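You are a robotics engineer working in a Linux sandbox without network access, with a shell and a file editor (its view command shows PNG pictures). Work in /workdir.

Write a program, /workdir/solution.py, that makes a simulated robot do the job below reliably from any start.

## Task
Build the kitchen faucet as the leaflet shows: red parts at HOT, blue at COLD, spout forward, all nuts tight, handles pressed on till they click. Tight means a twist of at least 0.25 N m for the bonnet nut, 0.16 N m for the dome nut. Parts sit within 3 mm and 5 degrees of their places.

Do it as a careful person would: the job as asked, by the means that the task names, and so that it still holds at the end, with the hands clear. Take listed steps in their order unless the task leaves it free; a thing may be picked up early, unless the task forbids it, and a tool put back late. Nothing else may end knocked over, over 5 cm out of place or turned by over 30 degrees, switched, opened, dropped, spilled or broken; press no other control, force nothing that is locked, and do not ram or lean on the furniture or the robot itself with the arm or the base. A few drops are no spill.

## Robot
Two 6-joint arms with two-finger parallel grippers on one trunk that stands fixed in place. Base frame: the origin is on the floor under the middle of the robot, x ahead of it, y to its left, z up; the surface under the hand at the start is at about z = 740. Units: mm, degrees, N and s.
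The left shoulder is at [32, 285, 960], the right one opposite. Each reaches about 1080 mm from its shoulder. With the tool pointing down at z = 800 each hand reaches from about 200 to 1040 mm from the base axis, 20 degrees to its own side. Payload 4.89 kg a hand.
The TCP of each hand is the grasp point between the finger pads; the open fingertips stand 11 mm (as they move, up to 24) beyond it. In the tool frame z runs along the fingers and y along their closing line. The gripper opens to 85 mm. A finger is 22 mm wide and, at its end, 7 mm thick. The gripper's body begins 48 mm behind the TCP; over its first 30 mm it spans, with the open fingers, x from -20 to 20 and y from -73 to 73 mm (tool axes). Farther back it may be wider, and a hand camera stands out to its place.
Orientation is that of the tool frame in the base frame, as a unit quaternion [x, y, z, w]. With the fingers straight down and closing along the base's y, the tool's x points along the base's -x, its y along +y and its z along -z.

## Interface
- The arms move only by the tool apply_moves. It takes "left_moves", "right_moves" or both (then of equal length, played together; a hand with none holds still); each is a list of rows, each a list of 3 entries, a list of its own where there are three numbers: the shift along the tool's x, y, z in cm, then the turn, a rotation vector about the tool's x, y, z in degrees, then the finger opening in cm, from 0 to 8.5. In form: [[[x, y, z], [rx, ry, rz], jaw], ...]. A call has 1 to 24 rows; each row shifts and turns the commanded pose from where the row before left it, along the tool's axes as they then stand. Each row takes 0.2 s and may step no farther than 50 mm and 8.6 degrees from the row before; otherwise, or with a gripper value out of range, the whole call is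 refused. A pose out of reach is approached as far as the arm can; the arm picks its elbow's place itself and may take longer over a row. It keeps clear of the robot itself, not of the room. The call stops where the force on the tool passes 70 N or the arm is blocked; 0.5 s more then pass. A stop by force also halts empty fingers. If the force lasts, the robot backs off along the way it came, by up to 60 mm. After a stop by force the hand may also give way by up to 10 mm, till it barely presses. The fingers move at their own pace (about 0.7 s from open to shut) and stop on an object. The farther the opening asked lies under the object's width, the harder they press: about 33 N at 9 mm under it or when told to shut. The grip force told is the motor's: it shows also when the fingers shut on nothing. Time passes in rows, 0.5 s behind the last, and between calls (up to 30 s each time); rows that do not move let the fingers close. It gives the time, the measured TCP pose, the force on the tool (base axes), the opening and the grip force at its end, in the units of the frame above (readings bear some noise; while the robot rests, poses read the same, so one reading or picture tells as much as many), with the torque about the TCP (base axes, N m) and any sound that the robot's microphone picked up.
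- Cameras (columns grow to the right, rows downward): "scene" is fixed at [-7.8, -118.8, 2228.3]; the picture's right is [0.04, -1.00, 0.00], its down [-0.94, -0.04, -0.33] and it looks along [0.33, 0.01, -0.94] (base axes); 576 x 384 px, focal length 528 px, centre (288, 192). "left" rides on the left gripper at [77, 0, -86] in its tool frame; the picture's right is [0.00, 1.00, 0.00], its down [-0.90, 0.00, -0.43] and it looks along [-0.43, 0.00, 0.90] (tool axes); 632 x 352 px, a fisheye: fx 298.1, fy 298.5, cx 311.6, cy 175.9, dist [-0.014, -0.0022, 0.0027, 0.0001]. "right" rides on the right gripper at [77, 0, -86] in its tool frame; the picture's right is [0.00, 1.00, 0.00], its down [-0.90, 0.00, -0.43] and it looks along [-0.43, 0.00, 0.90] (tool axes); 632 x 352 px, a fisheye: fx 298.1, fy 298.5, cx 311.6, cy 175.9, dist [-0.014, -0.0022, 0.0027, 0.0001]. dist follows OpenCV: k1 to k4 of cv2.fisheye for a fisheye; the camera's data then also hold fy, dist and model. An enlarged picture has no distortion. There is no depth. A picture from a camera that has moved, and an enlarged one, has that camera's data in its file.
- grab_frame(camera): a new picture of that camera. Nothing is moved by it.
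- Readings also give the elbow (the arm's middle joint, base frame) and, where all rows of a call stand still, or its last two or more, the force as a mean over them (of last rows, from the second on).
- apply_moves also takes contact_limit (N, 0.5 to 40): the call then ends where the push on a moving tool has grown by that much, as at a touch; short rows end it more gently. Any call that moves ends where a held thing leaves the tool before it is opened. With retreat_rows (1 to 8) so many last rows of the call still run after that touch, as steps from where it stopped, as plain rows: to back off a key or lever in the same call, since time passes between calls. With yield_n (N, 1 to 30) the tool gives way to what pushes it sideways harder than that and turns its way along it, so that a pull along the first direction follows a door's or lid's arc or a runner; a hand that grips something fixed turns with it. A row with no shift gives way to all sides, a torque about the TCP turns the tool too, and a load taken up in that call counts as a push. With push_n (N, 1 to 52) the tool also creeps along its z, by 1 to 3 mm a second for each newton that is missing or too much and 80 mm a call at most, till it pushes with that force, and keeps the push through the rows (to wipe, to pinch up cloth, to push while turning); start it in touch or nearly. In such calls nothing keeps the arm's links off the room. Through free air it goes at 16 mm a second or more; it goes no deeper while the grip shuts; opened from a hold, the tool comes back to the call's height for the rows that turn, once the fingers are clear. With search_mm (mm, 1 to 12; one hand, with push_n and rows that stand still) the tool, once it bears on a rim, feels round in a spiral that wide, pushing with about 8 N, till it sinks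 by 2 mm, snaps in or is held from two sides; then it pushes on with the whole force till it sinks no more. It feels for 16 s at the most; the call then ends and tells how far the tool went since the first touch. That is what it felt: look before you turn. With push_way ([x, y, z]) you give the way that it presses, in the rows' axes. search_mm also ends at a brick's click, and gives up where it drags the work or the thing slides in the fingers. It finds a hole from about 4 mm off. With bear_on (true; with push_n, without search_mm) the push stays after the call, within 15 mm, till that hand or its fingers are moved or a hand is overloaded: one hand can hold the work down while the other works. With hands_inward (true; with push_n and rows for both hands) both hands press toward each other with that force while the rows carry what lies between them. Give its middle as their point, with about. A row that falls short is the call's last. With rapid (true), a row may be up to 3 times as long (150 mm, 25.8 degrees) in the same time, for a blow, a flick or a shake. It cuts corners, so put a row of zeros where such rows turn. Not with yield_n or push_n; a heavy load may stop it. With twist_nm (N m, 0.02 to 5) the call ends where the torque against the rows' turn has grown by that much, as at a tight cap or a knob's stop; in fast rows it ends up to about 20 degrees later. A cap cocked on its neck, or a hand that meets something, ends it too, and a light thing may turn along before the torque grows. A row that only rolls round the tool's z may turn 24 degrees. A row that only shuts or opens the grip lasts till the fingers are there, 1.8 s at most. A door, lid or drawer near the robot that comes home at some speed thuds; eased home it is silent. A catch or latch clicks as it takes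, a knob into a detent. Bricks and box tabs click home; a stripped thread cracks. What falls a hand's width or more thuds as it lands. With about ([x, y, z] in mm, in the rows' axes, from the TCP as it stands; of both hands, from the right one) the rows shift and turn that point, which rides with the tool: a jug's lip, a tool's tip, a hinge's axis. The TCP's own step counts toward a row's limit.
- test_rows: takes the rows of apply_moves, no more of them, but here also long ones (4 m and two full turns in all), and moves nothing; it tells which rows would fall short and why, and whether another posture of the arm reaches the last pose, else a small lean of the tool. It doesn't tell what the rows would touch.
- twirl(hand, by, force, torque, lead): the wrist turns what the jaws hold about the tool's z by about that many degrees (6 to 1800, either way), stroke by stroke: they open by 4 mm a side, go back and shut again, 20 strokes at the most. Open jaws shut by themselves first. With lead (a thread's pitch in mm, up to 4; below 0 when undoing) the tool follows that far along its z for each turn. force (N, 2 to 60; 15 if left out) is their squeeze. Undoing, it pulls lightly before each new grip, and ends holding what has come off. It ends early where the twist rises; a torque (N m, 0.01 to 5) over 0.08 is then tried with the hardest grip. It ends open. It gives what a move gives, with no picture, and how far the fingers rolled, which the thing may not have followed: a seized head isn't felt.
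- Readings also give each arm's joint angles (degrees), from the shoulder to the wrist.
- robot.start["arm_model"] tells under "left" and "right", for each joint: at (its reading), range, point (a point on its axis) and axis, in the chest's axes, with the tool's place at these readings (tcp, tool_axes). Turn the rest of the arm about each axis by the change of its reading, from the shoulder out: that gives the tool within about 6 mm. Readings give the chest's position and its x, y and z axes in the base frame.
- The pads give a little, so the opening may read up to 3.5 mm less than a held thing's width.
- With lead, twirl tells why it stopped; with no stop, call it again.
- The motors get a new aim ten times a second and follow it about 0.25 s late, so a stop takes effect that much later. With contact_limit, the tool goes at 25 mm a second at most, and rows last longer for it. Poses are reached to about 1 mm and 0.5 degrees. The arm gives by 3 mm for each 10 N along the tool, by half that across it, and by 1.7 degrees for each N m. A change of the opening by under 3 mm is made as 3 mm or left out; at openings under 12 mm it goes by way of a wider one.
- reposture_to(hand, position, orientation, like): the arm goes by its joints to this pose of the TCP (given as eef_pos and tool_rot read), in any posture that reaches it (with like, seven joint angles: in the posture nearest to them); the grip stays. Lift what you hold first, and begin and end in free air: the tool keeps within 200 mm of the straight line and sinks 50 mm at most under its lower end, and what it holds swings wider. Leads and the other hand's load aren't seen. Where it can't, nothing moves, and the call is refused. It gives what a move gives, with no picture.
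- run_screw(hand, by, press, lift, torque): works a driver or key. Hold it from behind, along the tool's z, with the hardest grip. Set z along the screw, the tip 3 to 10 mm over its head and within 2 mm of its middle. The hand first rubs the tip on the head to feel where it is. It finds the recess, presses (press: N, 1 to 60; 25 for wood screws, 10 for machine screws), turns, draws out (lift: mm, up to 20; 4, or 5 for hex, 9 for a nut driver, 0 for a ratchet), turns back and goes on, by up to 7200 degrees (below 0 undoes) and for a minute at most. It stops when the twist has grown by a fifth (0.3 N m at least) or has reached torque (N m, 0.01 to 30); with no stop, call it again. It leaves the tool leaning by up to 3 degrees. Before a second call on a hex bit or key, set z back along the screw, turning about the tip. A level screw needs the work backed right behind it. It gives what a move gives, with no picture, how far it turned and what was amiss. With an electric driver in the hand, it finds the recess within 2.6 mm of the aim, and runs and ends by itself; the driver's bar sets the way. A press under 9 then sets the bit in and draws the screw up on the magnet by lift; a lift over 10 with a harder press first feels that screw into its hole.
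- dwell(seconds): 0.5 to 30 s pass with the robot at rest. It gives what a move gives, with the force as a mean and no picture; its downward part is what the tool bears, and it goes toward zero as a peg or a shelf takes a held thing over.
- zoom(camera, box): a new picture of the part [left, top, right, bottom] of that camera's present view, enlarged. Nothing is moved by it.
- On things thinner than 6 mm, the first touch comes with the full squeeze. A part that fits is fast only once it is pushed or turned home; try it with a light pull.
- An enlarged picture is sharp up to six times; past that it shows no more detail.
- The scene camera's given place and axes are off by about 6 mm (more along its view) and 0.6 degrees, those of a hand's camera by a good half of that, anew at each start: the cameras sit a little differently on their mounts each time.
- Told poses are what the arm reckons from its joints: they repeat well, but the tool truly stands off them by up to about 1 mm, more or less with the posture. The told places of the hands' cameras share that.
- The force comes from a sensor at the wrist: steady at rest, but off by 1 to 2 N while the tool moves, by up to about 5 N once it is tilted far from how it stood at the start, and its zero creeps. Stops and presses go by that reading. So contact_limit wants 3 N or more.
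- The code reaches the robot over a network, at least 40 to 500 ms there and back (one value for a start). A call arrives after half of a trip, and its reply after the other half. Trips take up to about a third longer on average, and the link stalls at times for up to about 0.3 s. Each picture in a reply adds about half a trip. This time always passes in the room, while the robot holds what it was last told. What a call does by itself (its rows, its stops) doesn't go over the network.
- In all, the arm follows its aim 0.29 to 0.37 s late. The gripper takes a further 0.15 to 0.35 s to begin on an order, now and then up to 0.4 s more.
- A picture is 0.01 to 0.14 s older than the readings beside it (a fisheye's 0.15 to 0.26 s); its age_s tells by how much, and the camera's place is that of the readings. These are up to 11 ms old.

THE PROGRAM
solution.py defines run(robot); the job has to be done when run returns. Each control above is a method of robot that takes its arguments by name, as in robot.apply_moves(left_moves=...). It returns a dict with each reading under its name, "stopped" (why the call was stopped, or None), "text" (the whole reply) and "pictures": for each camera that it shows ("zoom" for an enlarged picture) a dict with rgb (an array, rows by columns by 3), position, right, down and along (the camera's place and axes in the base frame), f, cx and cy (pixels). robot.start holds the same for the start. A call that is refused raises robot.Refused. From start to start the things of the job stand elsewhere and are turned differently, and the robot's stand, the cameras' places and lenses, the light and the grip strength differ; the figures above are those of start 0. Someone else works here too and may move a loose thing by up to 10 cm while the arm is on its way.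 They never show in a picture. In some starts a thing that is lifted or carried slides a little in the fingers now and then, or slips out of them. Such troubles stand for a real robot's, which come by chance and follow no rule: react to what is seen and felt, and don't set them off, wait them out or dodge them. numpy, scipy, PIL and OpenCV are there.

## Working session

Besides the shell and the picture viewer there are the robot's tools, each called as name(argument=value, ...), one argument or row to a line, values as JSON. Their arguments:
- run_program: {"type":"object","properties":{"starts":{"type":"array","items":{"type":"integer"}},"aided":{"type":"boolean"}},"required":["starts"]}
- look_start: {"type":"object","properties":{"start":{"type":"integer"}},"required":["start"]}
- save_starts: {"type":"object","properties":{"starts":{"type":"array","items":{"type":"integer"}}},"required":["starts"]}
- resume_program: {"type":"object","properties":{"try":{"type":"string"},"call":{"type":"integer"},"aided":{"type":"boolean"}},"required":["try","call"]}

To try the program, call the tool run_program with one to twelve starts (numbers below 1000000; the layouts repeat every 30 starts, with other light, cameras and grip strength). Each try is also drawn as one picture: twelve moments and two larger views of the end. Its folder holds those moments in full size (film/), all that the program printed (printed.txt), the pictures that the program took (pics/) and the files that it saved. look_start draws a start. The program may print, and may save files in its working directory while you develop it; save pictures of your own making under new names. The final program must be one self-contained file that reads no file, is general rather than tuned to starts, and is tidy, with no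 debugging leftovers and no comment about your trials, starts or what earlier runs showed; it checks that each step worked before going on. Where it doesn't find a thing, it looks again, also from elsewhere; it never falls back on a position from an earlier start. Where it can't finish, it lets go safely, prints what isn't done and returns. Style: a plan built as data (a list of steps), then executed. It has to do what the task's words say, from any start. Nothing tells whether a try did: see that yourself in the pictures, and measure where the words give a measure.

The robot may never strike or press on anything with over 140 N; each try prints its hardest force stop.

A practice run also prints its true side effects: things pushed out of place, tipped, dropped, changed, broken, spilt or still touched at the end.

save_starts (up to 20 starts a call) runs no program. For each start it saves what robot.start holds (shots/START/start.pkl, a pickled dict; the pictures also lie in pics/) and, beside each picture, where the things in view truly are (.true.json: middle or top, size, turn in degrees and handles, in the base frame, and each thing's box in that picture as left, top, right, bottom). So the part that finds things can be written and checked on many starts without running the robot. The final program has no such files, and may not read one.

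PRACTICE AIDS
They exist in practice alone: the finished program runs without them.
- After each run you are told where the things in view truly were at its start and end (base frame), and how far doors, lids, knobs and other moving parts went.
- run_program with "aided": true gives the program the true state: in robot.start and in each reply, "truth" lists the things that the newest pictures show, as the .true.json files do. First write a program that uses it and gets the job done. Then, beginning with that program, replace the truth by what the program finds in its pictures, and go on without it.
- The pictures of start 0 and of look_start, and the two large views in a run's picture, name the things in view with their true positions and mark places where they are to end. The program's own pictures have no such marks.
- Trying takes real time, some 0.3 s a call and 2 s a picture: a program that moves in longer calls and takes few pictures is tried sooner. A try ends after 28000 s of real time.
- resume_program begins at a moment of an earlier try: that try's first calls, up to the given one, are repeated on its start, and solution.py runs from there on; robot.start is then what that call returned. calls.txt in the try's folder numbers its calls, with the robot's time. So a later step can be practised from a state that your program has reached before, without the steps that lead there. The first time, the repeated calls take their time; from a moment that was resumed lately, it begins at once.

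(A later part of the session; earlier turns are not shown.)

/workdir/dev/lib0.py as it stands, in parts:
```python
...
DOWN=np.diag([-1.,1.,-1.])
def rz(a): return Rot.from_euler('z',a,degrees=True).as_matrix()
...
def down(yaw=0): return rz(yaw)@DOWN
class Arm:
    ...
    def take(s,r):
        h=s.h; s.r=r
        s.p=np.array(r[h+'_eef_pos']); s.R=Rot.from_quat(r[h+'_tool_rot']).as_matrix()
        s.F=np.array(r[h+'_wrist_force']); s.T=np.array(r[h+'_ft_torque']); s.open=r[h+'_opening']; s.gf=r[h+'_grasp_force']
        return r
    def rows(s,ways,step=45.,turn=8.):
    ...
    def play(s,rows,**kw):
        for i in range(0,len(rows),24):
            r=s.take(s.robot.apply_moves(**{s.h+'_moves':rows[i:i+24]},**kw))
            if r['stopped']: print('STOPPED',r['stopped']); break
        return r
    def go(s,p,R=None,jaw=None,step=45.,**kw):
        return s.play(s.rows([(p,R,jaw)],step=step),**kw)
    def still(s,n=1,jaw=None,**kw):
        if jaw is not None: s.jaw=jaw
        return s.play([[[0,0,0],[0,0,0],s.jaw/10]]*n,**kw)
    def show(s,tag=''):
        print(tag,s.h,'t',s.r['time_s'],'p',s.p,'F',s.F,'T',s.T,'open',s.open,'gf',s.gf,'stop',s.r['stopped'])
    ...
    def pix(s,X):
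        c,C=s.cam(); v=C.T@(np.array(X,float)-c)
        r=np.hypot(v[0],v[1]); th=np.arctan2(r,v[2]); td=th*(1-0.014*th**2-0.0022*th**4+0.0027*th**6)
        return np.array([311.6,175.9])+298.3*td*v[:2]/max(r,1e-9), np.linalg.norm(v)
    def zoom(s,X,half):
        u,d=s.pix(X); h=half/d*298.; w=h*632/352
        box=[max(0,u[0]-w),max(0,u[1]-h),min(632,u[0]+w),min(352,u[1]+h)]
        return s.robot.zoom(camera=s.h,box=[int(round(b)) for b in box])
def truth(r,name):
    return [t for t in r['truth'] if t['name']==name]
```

run_program(
  starts=[0],
  aided=true,
)

```text
start 0: the program ran to its end; ended at 49 s after 40 calls; force stops 0; side effects: none; picture: runs/003_start0/film.png
truly, at the start (base frame, mm): faucet body middle [550.0, -6.0, 789.0], turned -92.0 degrees; seat washer middle [649.0, 276.0, 743.0], turned 86.0 degrees; hot cartridge middle [448.0, -299.0, 763.0], turned 35.0 degrees; valve cover middle [539.0, 249.0, 758.0], turned -104.0 degrees; seat washer middle [422.0, -232.0, 743.0], turned -57.0 degrees; cold cartridge middle [433.0, 389.0, 763.0], turned -40.0 degrees; valve cover middle [737.0, -255.0, 758.0], turned 166.0 degrees; slip ring middle [386.0, 95.0, 757.0], turned -90.0 degrees; swing spout middle [669.0, -508.0, 775.0], turned 0.0 degrees; slip ring middle [386.0, 25.0, 757.0], turned -90.0 degrees; bonnet nut middle [386.0, 233.0, 747.0], turned -74.0 degrees; hot handle middle [368.0, -357.0, 753.0], turned -131.0 degrees; bonnet nut middle [356.0, -142.0, 747.0], turned -54.0 degrees; cold handle middle [444.0, 307.0, 753.0], turned -100.0 degrees; dome nut middle [675.0, 349.0, 751.0], turned -85.0 degrees; spout rest middle [620.0, -428.0, 763.0], turned -105.0 degrees
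truly, at the end (base frame, mm): faucet body middle [550.0, -6.0, 789.0], turned -92.0 degrees; seat washer middle [649.0, 276.0, 743.0], turned 86.0 degrees; hot cartridge middle [448.0, -299.0, 763.0], turned 35.0 degrees; valve cover middle [539.0, 249.0, 758.0], turned -104.0 degrees; seat washer middle [422.0, -232.0, 743.0], turned -57.0 degrees; cold cartridge middle [433.0, 389.0, 763.0], turned -40.0 degrees; valve cover middle [737.0, -255.0, 758.0], turned 166.0 degrees; slip ring middle [386.0, 95.0, 757.0], turned -90.0 degrees; swing spout middle [669.0, -508.0, 775.0], turned 0.0 degrees; slip ring middle [386.0, 25.0, 757.0], turned -90.0 degrees; bonnet nut middle [386.0, 233.0, 747.0], turned -74.0 degrees; hot handle middle [368.0, -357.0, 753.0], turned -131.0 degrees; bonnet nut middle [356.0, -142.0, 747.0], turned -54.0 degrees; cold handle middle [444.0, 307.0, 753.0], turned -100.0 degrees; dome nut middle [675.0, 349.0, 751.0], turned -85.0 degrees; washer board middle [386.0, 60.0, 747.0], turned -90.0 degrees
4 times; it has an f, cx and cy of its own {'position': array([561.6, 349.6, 865.8]), 'right': array([0., 1., 0.]), 'down': array([ 0.7 , -0.  ,  0.71]), 'along': array([ 0.71, -0.  , -0.7 ]), 'f': 964.9, 'cx': 318.0, 'cy': 332.9, 'age_s': 0.185, 'rgb': (632, 632, 3)} 0.7643303871154785
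 left t 29.3 p [649.  276.4 803.5] F [-0.1  0.5  0.8] T [-0.07  0.02 -0.02] open 85.1 gf 0.0 stop None
err [ 0.57  0.4  -0.32] [] 2.2845237255096436
4.64 times; it has an f, cx and cy of its own {'position': array([559. , 277.2, 874.9]), 'right': array([0., 1., 0.]), 'down': array([ 0.82, -0.  ,  0.58]), 'along': array([ 0.58,  0.  , -0.82]), 'f': 1382.8, 'cx': 321.1, 'cy': 339.3, 'age_s': 0.184, 'rgb': (632, 632, 3)} 0.8302321434020996
 left t 34.8 p [572.3  95.3 857.5] F [-0.1 -0.1  0.9] T [ 0.   -0.06  0.01] open 85.1 gf 0.1 stop None
err [-0.97  0.3   0.15] [] 2.740323066711426
2.52 times; it has an f, cx and cy of its own {'position': array([512.1,  95.6, 956. ]), 'right': array([-0.01,  1.  , -0.  ]), 'down': array([0.96, 0.01, 0.26]), 'along': array([ 0.26,  0.  , -0.96]), 'f': 750.0, 'cx': 316.2, 'cy': 324.1, 'age_s': 0.211, 'rgb': (632, 632, 3)} 0.8615779876708984
 left t 39.2 p [531.6  94.3 857.4] F [-0.2  1.3  0.9] T [-0.15  0.07 -0.14] open 85.1 gf 0.0 stop None
err [-0.06 -0.7   0.44] [] 2.1665639877319336
2.51 times; it has an f, cx and cy of its own {'position': array([422.2,  95.2, 893. ]), 'right': array([0., 1., 0.]), 'down': array([ 0.57, -0.  ,  0.82]), 'along': array([ 0.82, -0.  , -0.57]), 'f': 748.9, 'cx': 313.0, 'cy': 332.4, 'age_s': 0.207, 'rgb': (632, 632, 3)} 0.9059615135192871
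 left t 43.2 p [529.   -5.6 867.2] F [-0.5  1.2  0.3] T [-0.13  0.   -0.12] open 85.1 gf 0.2 stop None
err [0.34 0.4  0.24] [] 2.0861496925354004
1.85 times; it has an f, cx and cy of its own {'position': array([419.3,  -5.4, 903.3]), 'right': array([0., 1., 0.]), 'down': array([ 0.57, -0.  ,  0.82]), 'along': array([ 0.82, -0.  , -0.57]), 'f': 551.3, 'cx': 317.3, 'cy': 327.9, 'age_s': 0.209, 'rgb': (632, 632, 3)} 0.8013451099395752
 left t 48.3 p [386.1  95.7 817.8] F [-0.1  1.2  0.3] T [-0.16  0.   -0.01] open 85.1 gf 0.0 stop None
err [ 0.39  0.21 -0.02] [] 2.7038207054138184
2.51 times; it has an f, cx and cy of its own {'position': array([341.3, 175. , 889.1]), 'right': array([ 0.87,  0.5 , -0.  ]), 'down': array([ 0.41, -0.7 ,  0.58]), 'along': array([ 0.29, -0.51, -0.81]), 'f': 749.2, 'cx': 316.2, 'cy': 329.5, 'age_s': 0.186, 'rgb': (632, 632, 3)} 0.8003783226013184
```

```bash
cd /workdir; head -32 runs/003_start0/printed.txt | cut -c1-400; ls runs/003_start0/pics; cat runs/003_start0/calls.txt | head -8; cat > dev/sheet.py <<'EOF'
import sys, glob
from PIL import Image, ImageDraw
def sheet(files,out,cols=3,size=420):
    ims=[Image.open(f).convert('RGB') for f in files]
    ims=[im.resize((size,int(size*im.height/im.width))) for im in ims]
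    h=max(im.height for im in ims); rows=(len(ims)+cols-1)//cols
    W=Image.new('RGB',(cols*size,rows*h))
    for i,(im,f) in enumerate(zip(ims,files)):
        ImageDraw.Draw(im).text((3,3),f.split('/')[-1][:-4],fill=(255,255,0))
        W.paste(im,((i%cols)*size,(i//cols)*h))
    W.save(out)
if __name__=='__main__':
    out,cols,size=sys.argv[1],int(sys.argv[2]),int(sys.argv[3])
    sheet(sys.argv[4:],out,cols,size)
EOF
python3 dev/sheet.py pics/a.png 4 450 runs/003_start0/pics/*zoom.png
```

```text
/workdir/runs/003_start0
 left t 4.5 p [417.5 389.1 856.4] F [-0.2  1.2  0.8] T [-0.15  0.04 -0.1 ] open 85.1 gf 0.1 stop None
err [ 0.79  0.1  34.8 ] [] 2.3274307250976562
3.66 times; it has an f, cx and cy of its own {'position': array([311.6, 389.6, 902.3]), 'right': array([-0.,  1.,  0.]), 'down': array([ 0.64, -0.  ,  0.77]), 'along': array([ 0.77,  0.  , -0.64]), 'f': 1092.4, 'cx': 318.5, 'cy': 504.2, 'age_s': 0.205, 'rgb': (632, 632, 3)} 0.812525749206543
time_s: 4.5
left_eef_pos: [417.5, 389.1, 856.4]
left_tool_rot: [0.001, 0.977, 0.001, 0.215]
left_wrist_force: [-0.2, 1.2, 0.8]
left_ft_torque: [-0.15, 0.04, -0.1]
left_opening: 85.1
left_grasp_force: 0.1
left_joint angles: [-24.3, -8.2, 0.0, 159.4, 174.2, 80.2, -22.3]
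left_elbow: [7.9, 389.1, 1381.0]
left hand out of reach, approached as far as the arm can: row 2 (row 2: the arm would meet the robot's body; short by 36.0 mm and 0.0 degrees)
right_eef_pos: [528.3, -274.8, 1020.1]
right_tool_rot: [0.001, 1.0, 0.0, 0.001]
right_wrist_force: [0.2, 0.2, -0.2]
right_ft_torque: [-0.03, 0.07, -0.01]
right_opening: 85.1
right_grasp_force: 0.0
right_joint angles: [1.4, -0.1, 0.0, 108.4, 108.3, 90.0, 1.5]
right_elbow: [58.8, -413.1, 1385.1]
left joints allow a turn about the tool's z of: [150.0, -190.0]
chest position: [-0.1, -0.0, 959.8]
chest axes: [[1.0, -0.0001, 0.0001], [0.0001, 1.0, 0.0001], [-0.0001, -0.0001, 1.0]]
 left t 8.5 p [427.6 307.8 810.9] F [-0.2  1.1  0.3] T [-0.12  0.03 -0.07] open 85.1 gf 0.1 stop None
err [-0.11  0.8  -0.7 ] [] 2.0280921459198
3.22 times; it has an f, cx and cy of its own {'position': array([321.6, 308.2, 857.4]), 'right': array([-0.,  1.,  0.]), 'down': array([ 0.64, -0.  ,  0.77]), 'along': array([ 0.77,  0.  , -0.64]), 'f': 960.4, 'cx': 323.3, 'cy': 329.1, 'age_s': 0.197, 'rgb': (632, 632, 3)} 0.7041914463043213
 left t 13.0 p [369.6 233.  806.3] F [0.  0.9 0.6] T [-0.09  0.06 -0.07] open 85.1 gf 0.1 stop None
err [-0.11  0.    0.7 ] [] 2.2717771530151367
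3.24 times; it has an f, cx and cy of its own {'position': array([263.6, 233.2, 851.3]), 'right': array([-0.,  1., -0.]), 'down': array([0.63, 0.  , 0.77]), 'along': array([ 0.77,  0.  , -0.63]), 'f': 964.9, 'cx': 314.5, 'cy': 336.3, 'age_s': 0.199, 'rgb': (632, 632, 3)} 0.7272887229919434
 left t 19.4 p [522.3 248.7 817.4] F [-0.4  1.2  0.5] T [-0.14  0.02 -0.09] open 85.1 gf 0.1 stop None
000_left.json
000_left.png
000_right.json
000_right.png
000_scene.json
000_scene.png
004_zoom.json
004_zoom.png
009_zoom.json
009_zoom.png
014_zoom.json
014_zoom.png
019_zoom.json
019_zoom.png
024_zoom.json
024_zoom.png
029_zoom.json
029_zoom.png
034_zoom.json
034_zoom.png
038_zoom.json
038_zoom.png
043_zoom.json
043_zoom.png
048_zoom.json
048_zoom.png
1 0.9 s apply_moves
2 3.2 s apply_moves
3 4.5 s apply_moves
4 4.7 s zoom
5 5.9 s apply_moves
6 7.1 s apply_moves
7 8.5 s apply_moves
8 8.7 s zoom
```

View /workdir/pics/a.png

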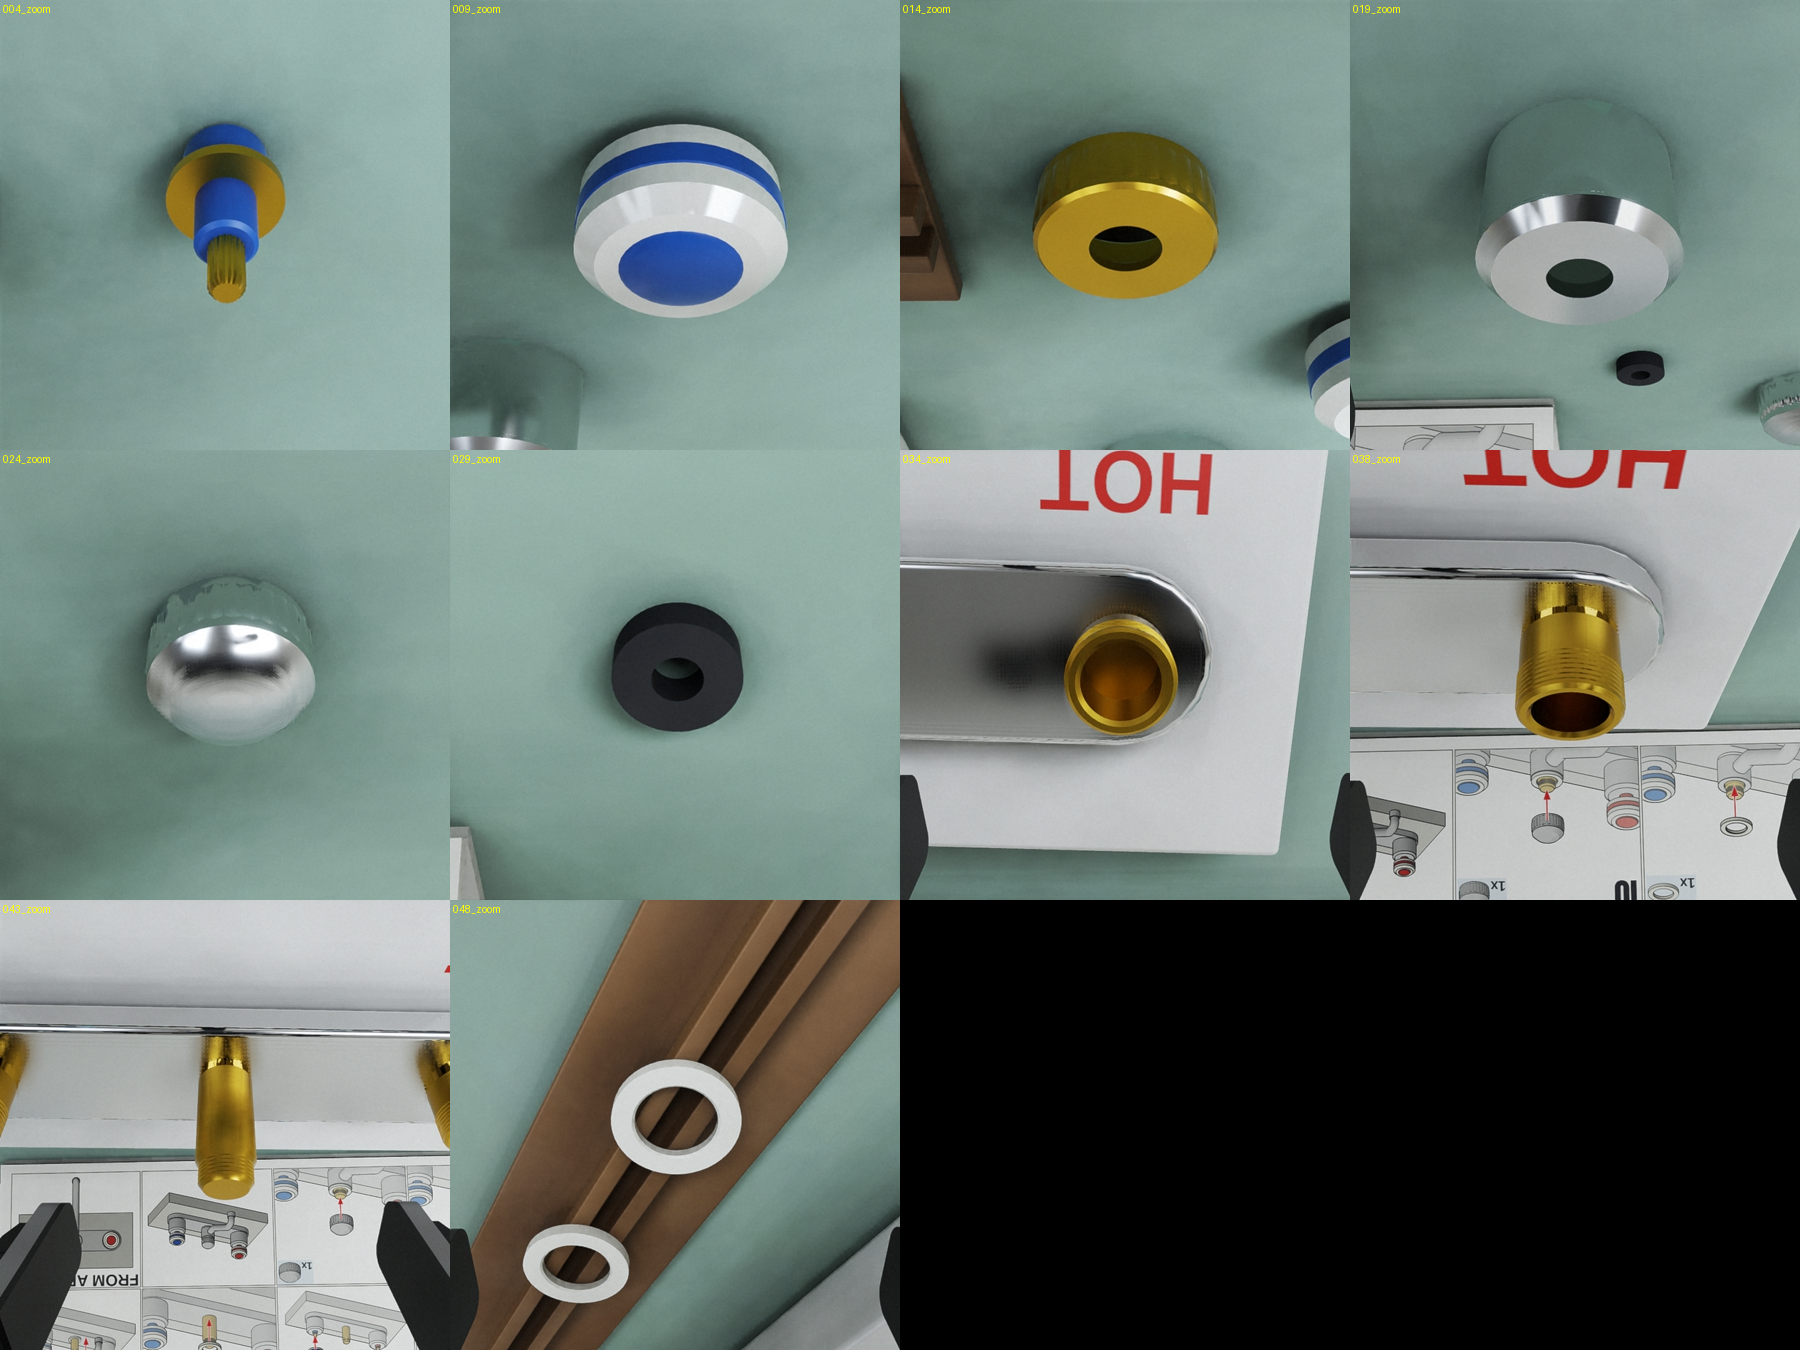

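```bash
cd /workdir; cat > solution.py <<'EOF'
import sys, os
sys.path.insert(0,'/workdir/dev')
from lib0 import *
def run(robot):
    L,Rr=Arm(robot,'left'),Arm(robot,'right')
    L.go([540,400,830],DOWN); L.show('at')
    for i in range(4): L.still(); L.show('still')
    for d in (0.3,0.3,0.3,1,1,-1,-2,0.2):
        L.play([[[d/10,0,0],[0,0,0],8.5]]); L.show(f'dx {-d}'); print('     ',L.r['left_tool_rot'])
    for i in range(2):
        L.take(robot.dwell(seconds=1)); L.show('dwell')
    for w in (85,70,60,50,40,30,20,10,0):
        L.go([540,420,772],DOWN,jaw=w); L.still(2)
        r=L.go([540,420,745],DOWN,step=2,contact_limit=4); L.show(f'touch {w}')
        L.still(3); L.show('   rest')
        L.go([540,420,775],DOWN)
    print(r['text'])
    L.go([540,300,900],DOWN,jaw=85)
    r=robot.test_rows(left_moves=L.rows([([250,420,755],DOWN,None)],step=4000,turn=700))
    print({k:v for k,v in r.items() if k not in('truth',)})
    r=robot.test_rows(left_moves=L.rows([([350,220,755],DOWN,None)],step=4000,turn=700))
    print(r['text'])
EOF
```

```text
(no output)
```

run_program(
  starts=[0],
)

```text
start 0: the program ran to its end; ended at 90 s after 63 calls; force stops 0; side effects: none; picture: runs/004_start0/film.png
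truly, at the start (base frame, mm): faucet body middle [550.0, -6.0, 789.0], turned -92.0 degrees; seat washer middle [649.0, 276.0, 743.0], turned 86.0 degrees; hot cartridge middle [448.0, -299.0, 763.0], turned 35.0 degrees; valve cover middle [539.0, 249.0, 758.0], turned -104.0 degrees; seat washer middle [422.0, -232.0, 743.0], turned -57.0 degrees; cold cartridge middle [433.0, 389.0, 763.0], turned -40.0 degrees; valve cover middle [737.0, -255.0, 758.0], turned 166.0 degrees; slip ring middle [386.0, 95.0, 757.0], turned -90.0 degrees; swing spout middle [669.0, -508.0, 775.0], turned 0.0 degrees; slip ring middle [386.0, 25.0, 757.0], turned -90.0 degrees; bonnet nut middle [386.0, 233.0, 747.0], turned -74.0 degrees; hot handle middle [368.0, -357.0, 753.0], turned -131.0 degrees; bonnet nut middle [356.0, -142.0, 747.0], turned -54.0 degrees; cold handle middle [444.0, 307.0, 753.0], turned -100.0 degrees; dome nut middle [675.0, 349.0, 751.0], turned -85.0 degrees; spout rest middle [620.0, -428.0, 763.0], turned -105.0 degrees
truly, at the end (base frame, mm): faucet body middle [550.0, -6.0, 789.0], turned -92.0 degrees; seat washer middle [649.0, 276.0, 743.0], turned 86.0 degrees; hot cartridge middle [448.0, -299.0, 763.0], turned 35.0 degrees; valve cover middle [539.0, 249.0, 758.0], turned -104.0 degrees; seat washer middle [422.0, -232.0, 743.0], turned -57.0 degrees; cold cartridge middle [433.0, 389.0, 763.0], turned -40.0 degrees; valve cover middle [737.0, -255.0, 758.0], turned 166.0 degrees; slip ring middle [386.0, 95.0, 757.0], turned -90.0 degrees; swing spout middle [669.0, -508.0, 775.0], turned 0.0 degrees; slip ring middle [386.0, 25.0, 757.0], turned -90.0 degrees; bonnet nut middle [386.0, 233.0, 747.0], turned -74.0 degrees; hot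 handle middle [368.0, -357.0, 753.0], turned -131.0 degrees; bonnet nut middle [356.0, -142.0, 747.0], turned -54.0 degrees; cold handle middle [444.0, 307.0, 753.0], turned -100.0 degrees; dome nut middle [675.0, 349.0, 751.0], turned -85.0 degrees; spout rest middle [620.0, -428.0, 763.0], turned -105.0 degrees
t left t 72.0 p [540.2 420.  764.5] F [0.  0.1 0.7] T [-0.04  0.02  0.  ] open 20.5 gf 0.1 stop None
STOPPED stopped in row 6 (left hand): the force on the tool changed by as much as was asked; the commanded pose now lies on the row's line, as far along as the tool got
touch 10 left t 77.9 p [539.7 420.1 764.7] F [0.  0.4 0.7] T [-0.07 -0.02  0.01] open 10.3 gf 0.7 stop stopped in row 6 (left hand): the force on the tool changed by as much as was asked; the commanded pose now lies on the row's line, as far along as the tool got
   rest left t 79.3 p [539.8 420.1 764.7] F [-0.1  0.3  0.7] T [-0.05 -0.02  0.  ] open 10.3 gf 0.1 stop None
STOPPED stopped in row 6 (left hand): the force on the tool changed by as much as was asked; the commanded pose now lies on the row's line, as far along as the tool got
touch 0 left t 85.2 p [540.  420.1 764.2] F [0.3 0.1 0.6] T [-0.05  0.02 -0.01] open 0.0 gf 23.7 stop stopped in row 6 (left hand): the force on the tool changed by as much as was asked; the commanded pose now lies on the row's line, as far along as the tool got
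   rest left t 86.7 p [540.  420.2 764.2] F [0.6 0.2 0.5] T [-0.03  0.08 -0.01] open 0.0 gf 23.9 stop None
time_s: 85.2
left_eef_pos: [540.0, 420.1, 764.2]
left_tool_rot: [0.0, 1.0, 0.0, -0.001]
left_wrist_force: [0.3, 0.1, 0.6]
left_ft_torque: [-0.05, 0.02, -0.01]
left_opening: 0.0
left_grasp_force: 23.7
left_joint angles: [-16.2, 23.7, 0.0, 127.2, 150.8, 90.0, -16.2]
left_elbow: [225.9, 461.1, 1349.2]
right_eef_pos: [528.3, -274.8, 1020.1]
right_tool_rot: [0.001, 1.0, 0.0, 0.001]
right_wrist_force: [0.0, 0.2, -0.1]
right_ft_torque: [-0.04, 0.01, 0.03]
right_opening: 85.1
right_grasp_force: 0.1
right_joint angles: [1.4, -0.1, 0.0, 108.4, 108.3, 90.0, 1.5]
right_elbow: [58.8, -413.1, 1385.1]
left joints allow a turn about the tool's z of: [150.0, -190.0]
chest position: [-0.1, -0.0, 959.8]
chest axes: [[1.0, 0.0, 0.0], [0.0, 1.0, 0.0], [0.0, 0.0, 1.0]]
stopped in row 6 (left hand): the force on the tool changed by as much as was asked; the commanded pose now lies on the row's line, as far along as the tool got
{'stopped': None, 'text': "left hand would fall short: row 1 (row 1: the arm would meet the robot's body; short by 89.0 mm and 0.0 degrees; another posture of the arm reaches the last pose)", 'left hand would fall short': "row 1 (row 1: the arm would meet the robot's body; short by 89.0 mm and 0.0 degrees; another posture of the arm reaches the last pose)", 'pictures': {}}
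every row is in reach
```

```bash
cd /workdir; cat runs/004_start0/printed.txt | cut -c1-900
```

```text
at left t 2.3 p [540.  400.1 829.9] F [ 0.1 -0.3  0.5] T [ 0.04 -0.01 -0.01] open 85.1 gf 0.0 stop None
still left t 3.4 p [539.9 400.4 830. ] F [-0.3  0.   0.1] T [-0.01 -0.08  0.  ] open 85.1 gf 0.1 stop None
still left t 4.5 p [539.9 400.4 830. ] F [-0.2 -0.1  0.5] T [ 0.01 -0.06  0.  ] open 85.1 gf 0.0 stop None
still left t 5.5 p [539.9 400.4 830. ] F [0.  0.2 0.3] T [-0.04 -0.02 -0.01] open 85.1 gf 0.0 stop None
still left t 6.6 p [539.9 400.4 830. ] F [-0.2 -0.1  0.3] T [ 0.01 -0.05  0.  ] open 85.1 gf 0.0 stop None
dx -0.3 left t 7.6 p [539.9 400.4 830. ] F [-0.1 -0.1  0.2] T [ 0.02 -0.03  0.  ] open 85.1 gf 0.1 stop None
      [0.0, 1.0, 0.0, 0.001]
dx -0.3 left t 8.6 p [539.9 400.4 830. ] F [-0.4 -0.1  0.2] T [ 0.   -0.08  0.01] open 85.1 gf 0.0 stop None
      [0.0, 1.0, 0.0, 0.001]
dx -0.3 left t 9.7 p [539.9 400.4 830. ] F [-0.1 -0.2  0.1] T [ 0.02 -0.03  0.  ] open 85.1 gf 0.1 stop None
      [0.0, 1.0, 0.0, 0.001]
dx -1 left t 10.7 p [538.6 400.5 830.3] F [0.3 0.  0.2] T [0.01 0.02 0.01] open 85.1 gf 0.0 stop None
      [0.0, 1.0, 0.0, 0.001]
dx -1 left t 11.7 p [537.6 400.5 830.1] F [0.1 0.3 0.2] T [-0.02  0.01  0.  ] open 85.1 gf 0.0 stop None
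      [0.0, 1.0, 0.0, 0.001]
dx 1 left t 12.8 p [538.6 400.2 830. ] F [-0.1  0.2  0.2] T [-0.03 -0.04  0.  ] open 85.1 gf 0.1 stop None
      [0.0, 1.0, 0.0, 0.001]
dx 2 left t 13.9 p [540.7 400.4 830.3] F [ 0.   0.4 -0.1] T [-0.05 -0.02  0.  ] open 85.1 gf 0.1 stop None
      [0.0, 1.0, 0.0, 0.001]
dx -0.2 left t 14.9 p [540.7 400.4 830.2] F [-0.1  0.3 -0.2] T [-0.03 -0.03  0.01] open 85.1 gf 0.1 stop None
      [0.0, 1.0, 0.0, 0.001]
dwell left t 16.6 p [540.7 400.4 830.2] F [-0.1  0.   0. ] T [ 0.01 -0.02  0.  ] open 85.1 gf 0.0 stop None
dwell left t 18.4 p [540.7 400.4 830.2] F [-0.1  0.3  0. ] T [-0.03 -0.02  0.01] open 85.1 gf 0.2 stop None
STOPPED stopped in row 13 (left hand): the force on the tool changed by as much as was asked; the commanded pose now lies on the row's line, as far along as the tool got
touch 85 left t 24.3 p [540.7 420.2 751.1] F [ 0.1 -0.1  0.9] T [-0.02 -0.03 -0.01] open 85.1 gf 0.5 stop stopped in row 13 (left hand): the force on the tool changed by as much as was asked; the commanded pose now lies on the row's line, as far along as the tool got
   rest left t 25.8 p [540.6 420.2 751.1] F [-0.1  0.2  0.4] T [-0.03 -0.03  0.  ] open 85.1 gf 0.0 stop None
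STOPPED stopped in row 10 (left hand): the force on the tool changed by as much as was asked; the commanded pose now lies on the row's line, as far along as the tool got
touch 70 left t 32.5 p [540.4 420.9 756.5] F [ 0.2 -0.2  0.6] T [ 0.01  0.   -0.01] open 70.3 gf 0.5 stop stopped in row 10 (left hand): the force on the tool changed by as much as was asked; the commanded pose now lies on the row's line, as far along as the tool got
   rest left t 34.0 p [540.4 420.9 756.6] F [-0.1  0.1  0.2] T [ 0.   -0.02  0.  ] open 70.3 gf 0.0 stop None
STOPPED stopped in row 9 (left hand): the force on the tool changed by as much as was asked; the commanded pose now lies on the row's line, as far along as the tool got
touch 60 left t 40.5 p [540.2 420.4 759.2] F [0.2 0.3 0.5] T [-0.03  0.01  0.01] open 60.4 gf 0.1 stop stopped in row 9 (left hand): the force on the tool changed by as much as was asked; the commanded pose now lies on the row's line, as far along as the tool got
   rest left t 41.9 p [540.2 420.4 759.2] F [0.1 0.2 0.7] T [ 0.   -0.01  0.01] open 60.4 gf 0.1 stop None
STOPPED stopped in row 8 (left hand): the force on the tool changed by as much as was asked; the commanded pose now lies on the row's line, as far along as the tool got
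touch 50 left t 48.4 p [539.5 420.4 761.2] F [0.  0.4 0.5] T [-0.08 -0.03  0.01] open 50.5 gf 0.2 stop stopped in row 8 (left hand): the force on the tool changed by as much as was asked; the commanded pose now lies on the row's line, as far along as the tool got
   rest left t 49.9 p [539.5 420.4 761.2] F [0.  0.6 0.3] T [-0.09 -0.02  0.  ] open 50.5 gf 0.0 stop None
STOPPED stopped in row 7 (left hand): the force on the tool changed by as much as was asked; the commanded pose now lies on the row's line, as far along as the tool got
touch 40 left t 55.8 p [539.6 420.4 762.8] F [0.1 0.4 1. ] T [-0.05  0.01  0.01] open 40.3 gf 0.0 stop stopped in row 7 (left hand): the force on the tool changed by as much as was asked; the commanded pose now lies on the row's line, as far along as the tool got
   rest left t 57.3 p [539.7 420.4 762.8] F [-0.3  0.2  0.5] T [-0.03 -0.04  0.  ] open 40.3 gf 0.1 stop None
STOPPED stopped in row 6 (left hand): the force on the tool changed by as much as was asked; the commanded pose now lies on the row's line, as far along as the tool got
touch 30 left t 63.2 p [539.9 420.5 763.8] F [-0.1  0.1  1.3] T [ 0.01 -0.06  0.02] open 30.4 gf 0.1 stop stopped in row 6 (left hand): the force on the tool changed by as much as was asked; the commanded pose now lies on the row's line, as far along as the tool got
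   rest left t 64.7 p [539.8 420.5 763.8] F [-0.2  0.   0.8] T [ 0.01 -0.02  0.01] open 30.4 gf 0.1 stop None
STOPPED stopped in row 6 (left hand): the force on the tool changed by as much as was asked; the commanded pose now lies on the row's line, as far along as the tool got
touch 20 left t 70.6 p [540.2 420.  764.4] F [-0.1  0.1  0.5] T [-0.04 -0.01  0.  ] open 20.5 gf 0.1 stop stopped in row 6 (left hand): the force on the tool changed by as much as was asked; the commanded pose now lies on the row's line, as far along as the tool got
   rest left t 72.0 p [540.2 420.  764.5] F [0.  0.1 0.7] T [-0.04  0.02  0.  ] open 20.5 gf 0.1 stop None
STOPPED stopped in row 6 (left hand): the force on the tool changed by as much as was asked; the commanded pose now lies on the row's line, as far along as the tool got
touch 10 left t 77.9 p [539.7 420.1 764.7] F [0.  0.4 0.7] T [-0.07 -0.02  0.01] open 10.3 gf 0.7 stop stopped in row 6 (left hand): the force on the tool changed by as much as was asked; the commanded pose now lies on the row's line, as far along as the tool got
   rest left t 79.3 p [539.8 420.1 764.7] F [-0.1  0.3  0.7] T [-0.05 -0.02  0.  ] open 10.3 gf 0.1 stop None
STOPPED stopped in row 6 (left hand): the force on the tool changed by as much as was asked; the commanded pose now lies on the row's line, as far along as the tool got
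touch 0 left t 85.2 p [540.  420.1 764.2] F [0.3 0.1 0.6] T [-0.05  0.02 -0.01] open 0.0 gf 23.7 stop stopped in row 6 (left hand): the force on the tool changed by as much as was asked; the commanded pose now lies on the row's line, as far along as the tool got
   rest left t 86.7 p [540.  420.2 764.2] F [0.6 0.2 0.5] T [-0.03  0.08 -0.01] open 0.0 gf 23.9 stop None
time_s: 85.2
left_eef_pos: [540.0, 420.1, 764.2]
left_tool_rot: [0.0, 1.0, 0.0, -0.001]
left_wrist_force: [0.3, 0.1, 0.6]
left_ft_torque: [-0.05, 0.02, -0.01]
left_opening: 0.0
left_grasp_force: 23.7
left_joint angles: [-16.2, 23.7, 0.0, 127.2, 150.8, 90.0, -16.2]
left_elbow: [225.9, 461.1, 1349.2]
right_eef_pos: [528.3, -274.8, 1020.1]
right_tool_rot: [0.001, 1.0, 0.0, 0.001]
right_wrist_force: [0.0, 0.2, -0.1]
right_ft_torque: [-0.04, 0.01, 0.03]
right_opening: 85.1
right_grasp_force: 0.1
right_joint angles: [1.4, -0.1, 0.0, 108.4, 108.3, 90.0, 1.5]
right_elbow: [58.8, -413.1, 1385.1]
left joints allow a turn about the tool's z of: [150.0, -190.0]
chest position: [-0.1, -0.0, 959.8]
chest axes: [[1.0, 0.0, 0.0], [0.0, 1.0, 0.0], [0.0, 0.0, 1.0]]
stopped in row 6 (left hand): the force on the tool changed by as much as was asked; the commanded pose now lies on the row's line, as far along as the tool got
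{'stopped': None, 'text': "left hand would fall short: row 1 (row 1: the arm would meet the robot's body; short by 89.0 mm and 0.0 degrees; another posture of the arm reaches the last pose)", 'left hand would fall short': "row 1 (row 1: the arm would meet the robot's body; short by 89.0 mm and 0.0 degrees; another posture of the arm reaches the last pose)", 'pictures': {}}
every row is in reach
```

```bash
cd /workdir; cat > solution.py <<'EOF'
import sys, os, re
sys.path.insert(0,'/workdir/dev')
from lib0 import *
def run(robot):
    L,Rr=Arm(robot,'left'),Arm(robot,'right')
    L.go([500,300,900],DOWN); Rr.go([500,-300,900],DOWN)
    def test(A,ways):
        r=robot.test_rows(**{A.h+'_moves':A.rows([(p,R,None) for p,R in ways],step=4000,turn=700)})
        m=re.search(r'short by ([\d.]+) mm',r['text'])
        return (float(m.group(1)) if m else 0), r['text']
    for A,sg in ((L,1),(Rr,-1)):
      for z in (760,860,960):
        for yaw in (0,90,-90):
            o=[]
            for y in (0,100,200,300,400,500,600):
                d,t=test(A,[([500,sg*y,z],down(yaw)),([150,sg*y,z],down(yaw))])
                o.append(f"{150+d:.0f}{'b' if 'body' in t else 'j' if 'joint' in t else '' if d==0 else '?'}")
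                if '?' in o[-1]: print(t)
            print(A.h,'z',z,'yaw',yaw,'min x for y=0..600:',o)
    print(test(L,[([500,300,900],down(0)),([1100,300,770],down(0))]))
    print(test(L,[([500,300,900],down(0)),([500,-700,770],down(0))]))
    print(test(L,[([500,300,900],down(90)),([500,300,900],down(170)),([500,300,900],down(-100))]))
EOF
```

```text
(no output)
```

run_program(
  starts=[0],
)

```text
start 0: the program ran to its end; ended at 35 s after 131 calls; force stops 0; side effects: none; picture: runs/005_start0/film.png
truly, at the start (base frame, mm): faucet body middle [550.0, -6.0, 789.0], turned -92.0 degrees; seat washer middle [649.0, 276.0, 743.0], turned 86.0 degrees; hot cartridge middle [448.0, -299.0, 763.0], turned 35.0 degrees; valve cover middle [539.0, 249.0, 758.0], turned -104.0 degrees; seat washer middle [422.0, -232.0, 743.0], turned -57.0 degrees; cold cartridge middle [433.0, 389.0, 763.0], turned -40.0 degrees; valve cover middle [737.0, -255.0, 758.0], turned 166.0 degrees; slip ring middle [386.0, 95.0, 757.0], turned -90.0 degrees; swing spout middle [669.0, -508.0, 775.0], turned 0.0 degrees; slip ring middle [386.0, 25.0, 757.0], turned -90.0 degrees; bonnet nut middle [386.0, 233.0, 747.0], turned -74.0 degrees; hot handle middle [368.0, -357.0, 753.0], turned -131.0 degrees; bonnet nut middle [356.0, -142.0, 747.0], turned -54.0 degrees; cold handle middle [444.0, 307.0, 753.0], turned -100.0 degrees; dome nut middle [675.0, 349.0, 751.0], turned -85.0 degrees; spout rest middle [620.0, -428.0, 763.0], turned -105.0 degrees
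truly, at the end (base frame, mm): faucet body middle [550.0, -6.0, 789.0], turned -92.0 degrees; seat washer middle [649.0, 276.0, 743.0], turned 86.0 degrees; hot cartridge middle [448.0, -299.0, 763.0], turned 35.0 degrees; valve cover middle [539.0, 249.0, 758.0], turned -104.0 degrees; seat washer middle [422.0, -232.0, 743.0], turned -57.0 degrees; cold cartridge middle [433.0, 389.0, 763.0], turned -40.0 degrees; valve cover middle [737.0, -255.0, 758.0], turned 166.0 degrees; slip ring middle [386.0, 95.0, 757.0], turned -90.0 degrees; swing spout middle [669.0, -508.0, 775.0], turned 0.0 degrees; slip ring middle [386.0, 25.0, 757.0], turned -90.0 degrees; bonnet nut middle [386.0, 233.0, 747.0], turned -74.0 degrees; hot handle middle [368.0, -357.0, 753.0], turned -131.0 degrees; bonnet nut middle [356.0, -142.0, 747.0], turned -54.0 degrees; cold handle middle [444.0, 307.0, 753.0], turned -100.0 degrees; dome nut middle [675.0, 349.0, 751.0], turned -85.0 degrees; spout rest middle [620.0, -428.0, 763.0], turned -105.0 degrees
left z 760 yaw 0 min x for y=0..600: ['179b', '179b', '225b', '307b', '335b', '324b', '269b']
left z 760 yaw 90 min x for y=0..600: ['239b', '239b', '239b', '307b', '335b', '324b', '269b']
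left z 760 yaw -90 min x for y=0..600: ['239b', '239b', '239b', '307b', '335b', '324b', '269b']
left z 860 yaw 0 min x for y=0..600: ['150', '150', '150', '255b', '270b', '256b', '171b']
left z 860 yaw 90 min x for y=0..600: ['150', '150', '150', '234b', '270b', '263b', '203b']
left z 860 yaw -90 min x for y=0..600: ['150', '150', '150', '234b', '270b', '256b', '208j']
left z 960 yaw 0 min x for y=0..600: ['150', '150', '150', '179b', '258b', '248b', '158b']
left z 960 yaw 90 min x for y=0..600: ['150', '150', '150', '224b', '258b', '248b', '150']
left z 960 yaw -90 min x for y=0..600: ['150', '150', '150', '224b', '258b', '248b', '208j']
right z 760 yaw 0 min x for y=0..600: ['179b', '179b', '226b', '307b', '334b', '323b', '268b']
right z 760 yaw 90 min x for y=0..600: ['239b', '239b', '239b', '307b', '334b', '323b', '268b']
right z 760 yaw -90 min x for y=0..600: ['239b', '239b', '239b', '307b', '334b', '323b', '268b']
right z 860 yaw 0 min x for y=0..600: ['150', '150', '150', '255b', '270b', '255b', '169b']
right z 860 yaw 90 min x for y=0..600: ['150', '150', '150', '234b', '270b', '255b', '207j']
right z 860 yaw -90 min x for y=0..600: ['150', '150', '150', '234b', '270b', '261b', '200b']
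right z 960 yaw 0 min x for y=0..600: ['150', '150', '150', '179b', '259b', '246b', '154b']
right z 960 yaw 90 min x for y=0..600: ['150', '150', '150', '225b', '259b', '246b', '207j']
right z 960 yaw -90 min x for y=0..600: ['150', '150', '150', '225b', '259b', '246b', '150']
(127.0, 'left hand would fall short: row 2 (row 2: joint 3 at its end (1 is at the shoulder); short by 127.0 mm and 0.0 degrees; no clear posture reaches the last pose from here)')
(486.0, 'left hand would fall short: row 2 (row 2: the arm would meet the other arm; short by 486.0 mm and 0.0 degrees; no clear posture reaches the last pose from here)')
(2.0, 'left hand would fall short: row 3 (row 3: joint 6 at its end (1 is at the shoulder); short by 2.0 mm and 83.0 degrees; another posture of the arm reaches the last pose)')
```

```bash
cd /workdir; cat > t1.py <<'EOF'
import pickle, numpy as np
from scipy.spatial.transform import Rotation as Rot
np.set_printoptions(precision=4, suppress=True, linewidth=200)
A=[];B=[];C=[]
for s in range(20):
    d=pickle.load(open(f'shots/{s}/start.pkl','rb'))
    for h in ('left','right'):
        m=d['arm_model'][h]; c=d['pictures'][h]
        p=np.array(m['tcp'])+[0,0,960]; R=np.array(m['tool_axes']).T
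        A.append(R.T@(c['position']-p)); B.append(R.T@c['along'])
        p=np.array(d[h+'_eef_pos']); C.append(R.T@(c['position']-p))
for X in (A,B,C): print(np.mean(X,0),np.std(X,0))
print(d['arm_model']['left'])
EOF
python3 t1.py
cat > solution.py <<'EOF'
import sys, os, re
sys.path.insert(0,'/workdir/dev')
from lib0 import *
def run(robot):
    L,Rr=Arm(robot,'left'),Arm(robot,'right')
    b=truth(robot.start,'faucet body')[0]; c=np.array(b['centre']); Rb=rz(b['yaw']+90)
    hot=c+Rb@[-55,100,-19]; cold=c+Rb@[-55,-100,-19]
    P=[c+Rb@[0,101.6,15],c+Rb@[0,0,49],c+Rb@[0,-101.6,15]]
    log=[]
    for A,sg in ((L,1),(Rr,-1)):
        for (dx,dy,z,yaw) in ((-60,0,1020,0),(-60,60,1000,-90),(-60,-60,1000,90),(-50,-100,880,90),(-70,-100,880,0),(-70,100,880,0),(-50,100,880,-90),(-50,100,880,90),(-50,-100,880,-90),
                              (40,101,880,0),(40,0,900,0),(40,-101,880,0)):
            p=np.array([c[0]+dx,c[1]+dy,z]); A.go(p,down(yaw)); A.show(f'{p}')
            for name,X,half in [('hot',hot,42),('cold',cold,42)]+[(f'p{i}',P[i],28) for i in range(3)]:
                u,d=A.pix(X)
                if 60<u[0]<570 and 30<u[1]<250 and (name[0]!='p' or d<200):
                    z_=A.zoom(X,half); pic=z_['pictures']['zoom']
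                    log.append(dict(hand=A.h,name=name,X=X,pic=pic,cmd=(p,yaw),read=(A.p.copy(),A.R.copy())))
        A.go([500,sg*450,1050],DOWN)
    pickle.dump(log,open('cal.pkl','wb'))
EOF
```

```text
[ 76.6562   0.1295 -86.104 ] [0.3567 0.4569 0.158 ]
[-0.4304  0.0003  0.9026] [0.0007 0.0008 0.0003]
[ 76.6512   0.0271 -86.0739] [0.3736 0.4585 0.2162]
{'at': [1.69, 15.6, 0.0, 89.01, 104.62, 89.99, 1.73], 'range': [[-170.0, 170.0], [-95.0, 112.0], [0.0, 0.0], [2.0, 164.0], [-66.0, 273.0], [-170.0, 170.0], [-175.0, 175.0]], 'point': [[60.0, 420.0, 0.0], [55.9, 282.1, 0.0], [55.9, 282.1, 0.0], [174.0, 409.6, 409.4], [553.2, 398.4, 310.5], [549.4, 271.5, 310.5], [649.4, 268.5, 210.6]], 'axis': [[0.0, 0.0, -1.0], [0.0295, 0.9996, 0.0], [0.0, 0.0, 0.0], [0.0295, 0.9996, 0.0], [-0.0295, -0.9996, 0.0], [0.9996, -0.0295, 0.0003], [-0.0003, 0.0002, 1.0]], 'slides': [False, False, False, False, False, False, False], 'tcp': [649.4, 268.5, 68.5], 'tool_axes': [[-1.0, -0.0007, -0.0003], [-0.0007, 1.0, -0.0002], [0.0003, -0.0002, -1.0]]}
```

run_program(
  starts=[0],
  aided=true,
)

```text
start 0: the program ran to its end; ended at 93 s after 86 calls; force stops 0; side effects: none; picture: runs/006_start0/film.png
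truly, at the start (base frame, mm): faucet body middle [550.0, -6.0, 789.0], turned -92.0 degrees; seat washer middle [649.0, 276.0, 743.0], turned 86.0 degrees; hot cartridge middle [448.0, -299.0, 763.0], turned 35.0 degrees; valve cover middle [539.0, 249.0, 758.0], turned -104.0 degrees; seat washer middle [422.0, -232.0, 743.0], turned -57.0 degrees; cold cartridge middle [433.0, 389.0, 763.0], turned -40.0 degrees; valve cover middle [737.0, -255.0, 758.0], turned 166.0 degrees; slip ring middle [386.0, 95.0, 757.0], turned -90.0 degrees; swing spout middle [669.0, -508.0, 775.0], turned 0.0 degrees; slip ring middle [386.0, 25.0, 757.0], turned -90.0 degrees; bonnet nut middle [386.0, 233.0, 747.0], turned -74.0 degrees; hot handle middle [368.0, -357.0, 753.0], turned -131.0 degrees; bonnet nut middle [356.0, -142.0, 747.0], turned -54.0 degrees; cold handle middle [444.0, 307.0, 753.0], turned -100.0 degrees; dome nut middle [675.0, 349.0, 751.0], turned -85.0 degrees; spout rest middle [620.0, -428.0, 763.0], turned -105.0 degrees
truly, at the end (base frame, mm): faucet body middle [550.0, -6.0, 789.0], turned -92.0 degrees; seat washer middle [649.0, 276.0, 743.0], turned 86.0 degrees; hot cartridge middle [448.0, -299.0, 763.0], turned 35.0 degrees; valve cover middle [539.0, 249.0, 758.0], turned -104.0 degrees; seat washer middle [422.0, -232.0, 743.0], turned -57.0 degrees; cold cartridge middle [433.0, 389.0, 763.0], turned -40.0 degrees; valve cover middle [737.0, -255.0, 758.0], turned 166.0 degrees; slip ring middle [386.0, 95.0, 757.0], turned -90.0 degrees; swing spout middle [669.0, -508.0, 775.0], turned 0.0 degrees; slip ring middle [386.0, 25.0, 757.0], turned -90.0 degrees; bonnet nut middle [386.0, 233.0, 747.0], turned -74.0 degrees; hot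 handle middle [368.0, -357.0, 753.0], turned -131.0 degrees; bonnet nut middle [356.0, -142.0, 747.0], turned -54.0 degrees; cold handle middle [444.0, 307.0, 753.0], turned -100.0 degrees; dome nut middle [675.0, 349.0, 751.0], turned -85.0 degrees; washer board middle [386.0, 60.0, 747.0], turned -90.0 degrees
.4] F [-0.1  0.6  0. ] T [-0.08 -0.01  0.  ] open 85.1 gf 0.0 stop None
[ 480. -106.  880.] left t 14.2 p [488.8 -28.1 998.1] F [-0.3  0.7  0.2] T [-0.09 -0.05  0.  ] open 85.1 gf 0.0 stop None
[480.  94. 880.] left t 16.1 p [488.8 -28.  998.1] F [-0.1  0.6  0.3] T [-0.09 -0.01 -0.01] open 85.1 gf 0.0 stop None
[500.  94. 880.] left t 20.8 p [500.6  93.9 880.2] F [ 0.  -0.3  0.5] T [ 0.04 -0.01  0.01] open 85.1 gf 0.0 stop None
[500.  94. 880.] left t 25.3 p [500.1  92.  880.3] F [0.1 0.4 0.3] T [-0.06  0.01  0.01] open 85.1 gf 0.0 stop None
[ 500. -106.  880.] left t 30.4 p [ 500.  -106.3  879.4] F [-0.2  0.3 -0.1] T [-0.03 -0.02  0.  ] open 85.1 gf 0.0 stop None
[590.  95. 880.] left t 34.3 p [590.2  95.8 879. ] F [-0.3 -0.1  0.1] T [ 0.   -0.06 -0.01] open 85.1 gf 0.0 stop None
[590.  -6. 900.] left t 36.9 p [591.   -7.  899.9] F [0.  0.9 0. ] T [-0.14  0.   -0.01] open 85.1 gf 0.0 stop None
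[ 590. -107.  880.] left t 39.9 p [ 590.6 -106.   880.8] F [-0.3  0.4  0. ] T [-0.05 -0.05  0.01] open 85.1 gf 0.0 stop None
[ 490.   -6. 1020.] right t 48.6 p [ 490.8   -7.  1020.2] F [-0.1  0.1 -0.3] T [-0.02 -0.01  0.01] open 85.1 gf 0.0 stop None
[ 490.   54. 1000.] right t 52.8 p [489.6  54.4 999.6] F [-0.2 -0.5  0. ] T [ 0.06 -0.01 -0.01] open 85.1 gf 0.1 stop None
[ 490.  -66. 1000.] right t 59.8 p [489.4 -65.4 999.8] F [-0.3 -0.1 -0.5] T [ 0.   -0.03  0.  ] open 85.1 gf 0.1 stop None
[ 500. -106.  880.] right t 61.9 p [ 499.4 -105.8  879.7] F [-0.3  0.3  0.3] T [-0.02 -0.03  0.01] open 85.1 gf 0.1 stop None
[ 480. -106.  880.] right t 65.8 p [ 480.7 -106.1  879.4] F [ 0.1  0.  -0.2] T [0.   0.02 0.01] open 85.1 gf 0.1 stop None
[480.  94. 880.] right t 68.4 p [479.1  94.5 879.6] F [ 0.  -0.4 -0.4] T [ 0.07 -0.01 -0.01] open 85.1 gf 0.1 stop None
[500.  94. 880.] right t 72.4 p [500.2  93.6 880.3] F [-0.3  0.  -0.5] T [ 0.   -0.01  0.  ] open 85.1 gf 0.1 stop None
[500.  94. 880.] right t 78.5 p [500.8  93.6 879.6] F [-0.4 -0.3 -0.4] T [ 0.04 -0.05  0.  ] open 85.1 gf 0.1 stop None
[ 500. -106.  880.] right t 83.1 p [499.8 -32.3 879.8] F [-0.4  0.5 -0.5] T [-0.1  -0.07  0.02] open 85.1 gf 0.0 stop None
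[590.  95. 880.] right t 85.5 p [499.6 -31.2 880.1] F [-0.5  0.4 -0.3] T [-0.06 -0.06  0.02] open 85.1 gf 0.0 stop None
[590.  -6. 900.] right t 88.0 p [499.5 -30.2 879.9] F [-0.3 -0.1 -0.5] T [ 0.02 -0.05  0.04] open 85.1 gf 0.1 stop None
[ 590. -107.  880.] right t 90.4 p [498.8 -29.  880. ] F [ 0.1  0.2 -0.1] T [-0.02  0.02  0.  ] open 85.1 gf 0.0 stop None
```

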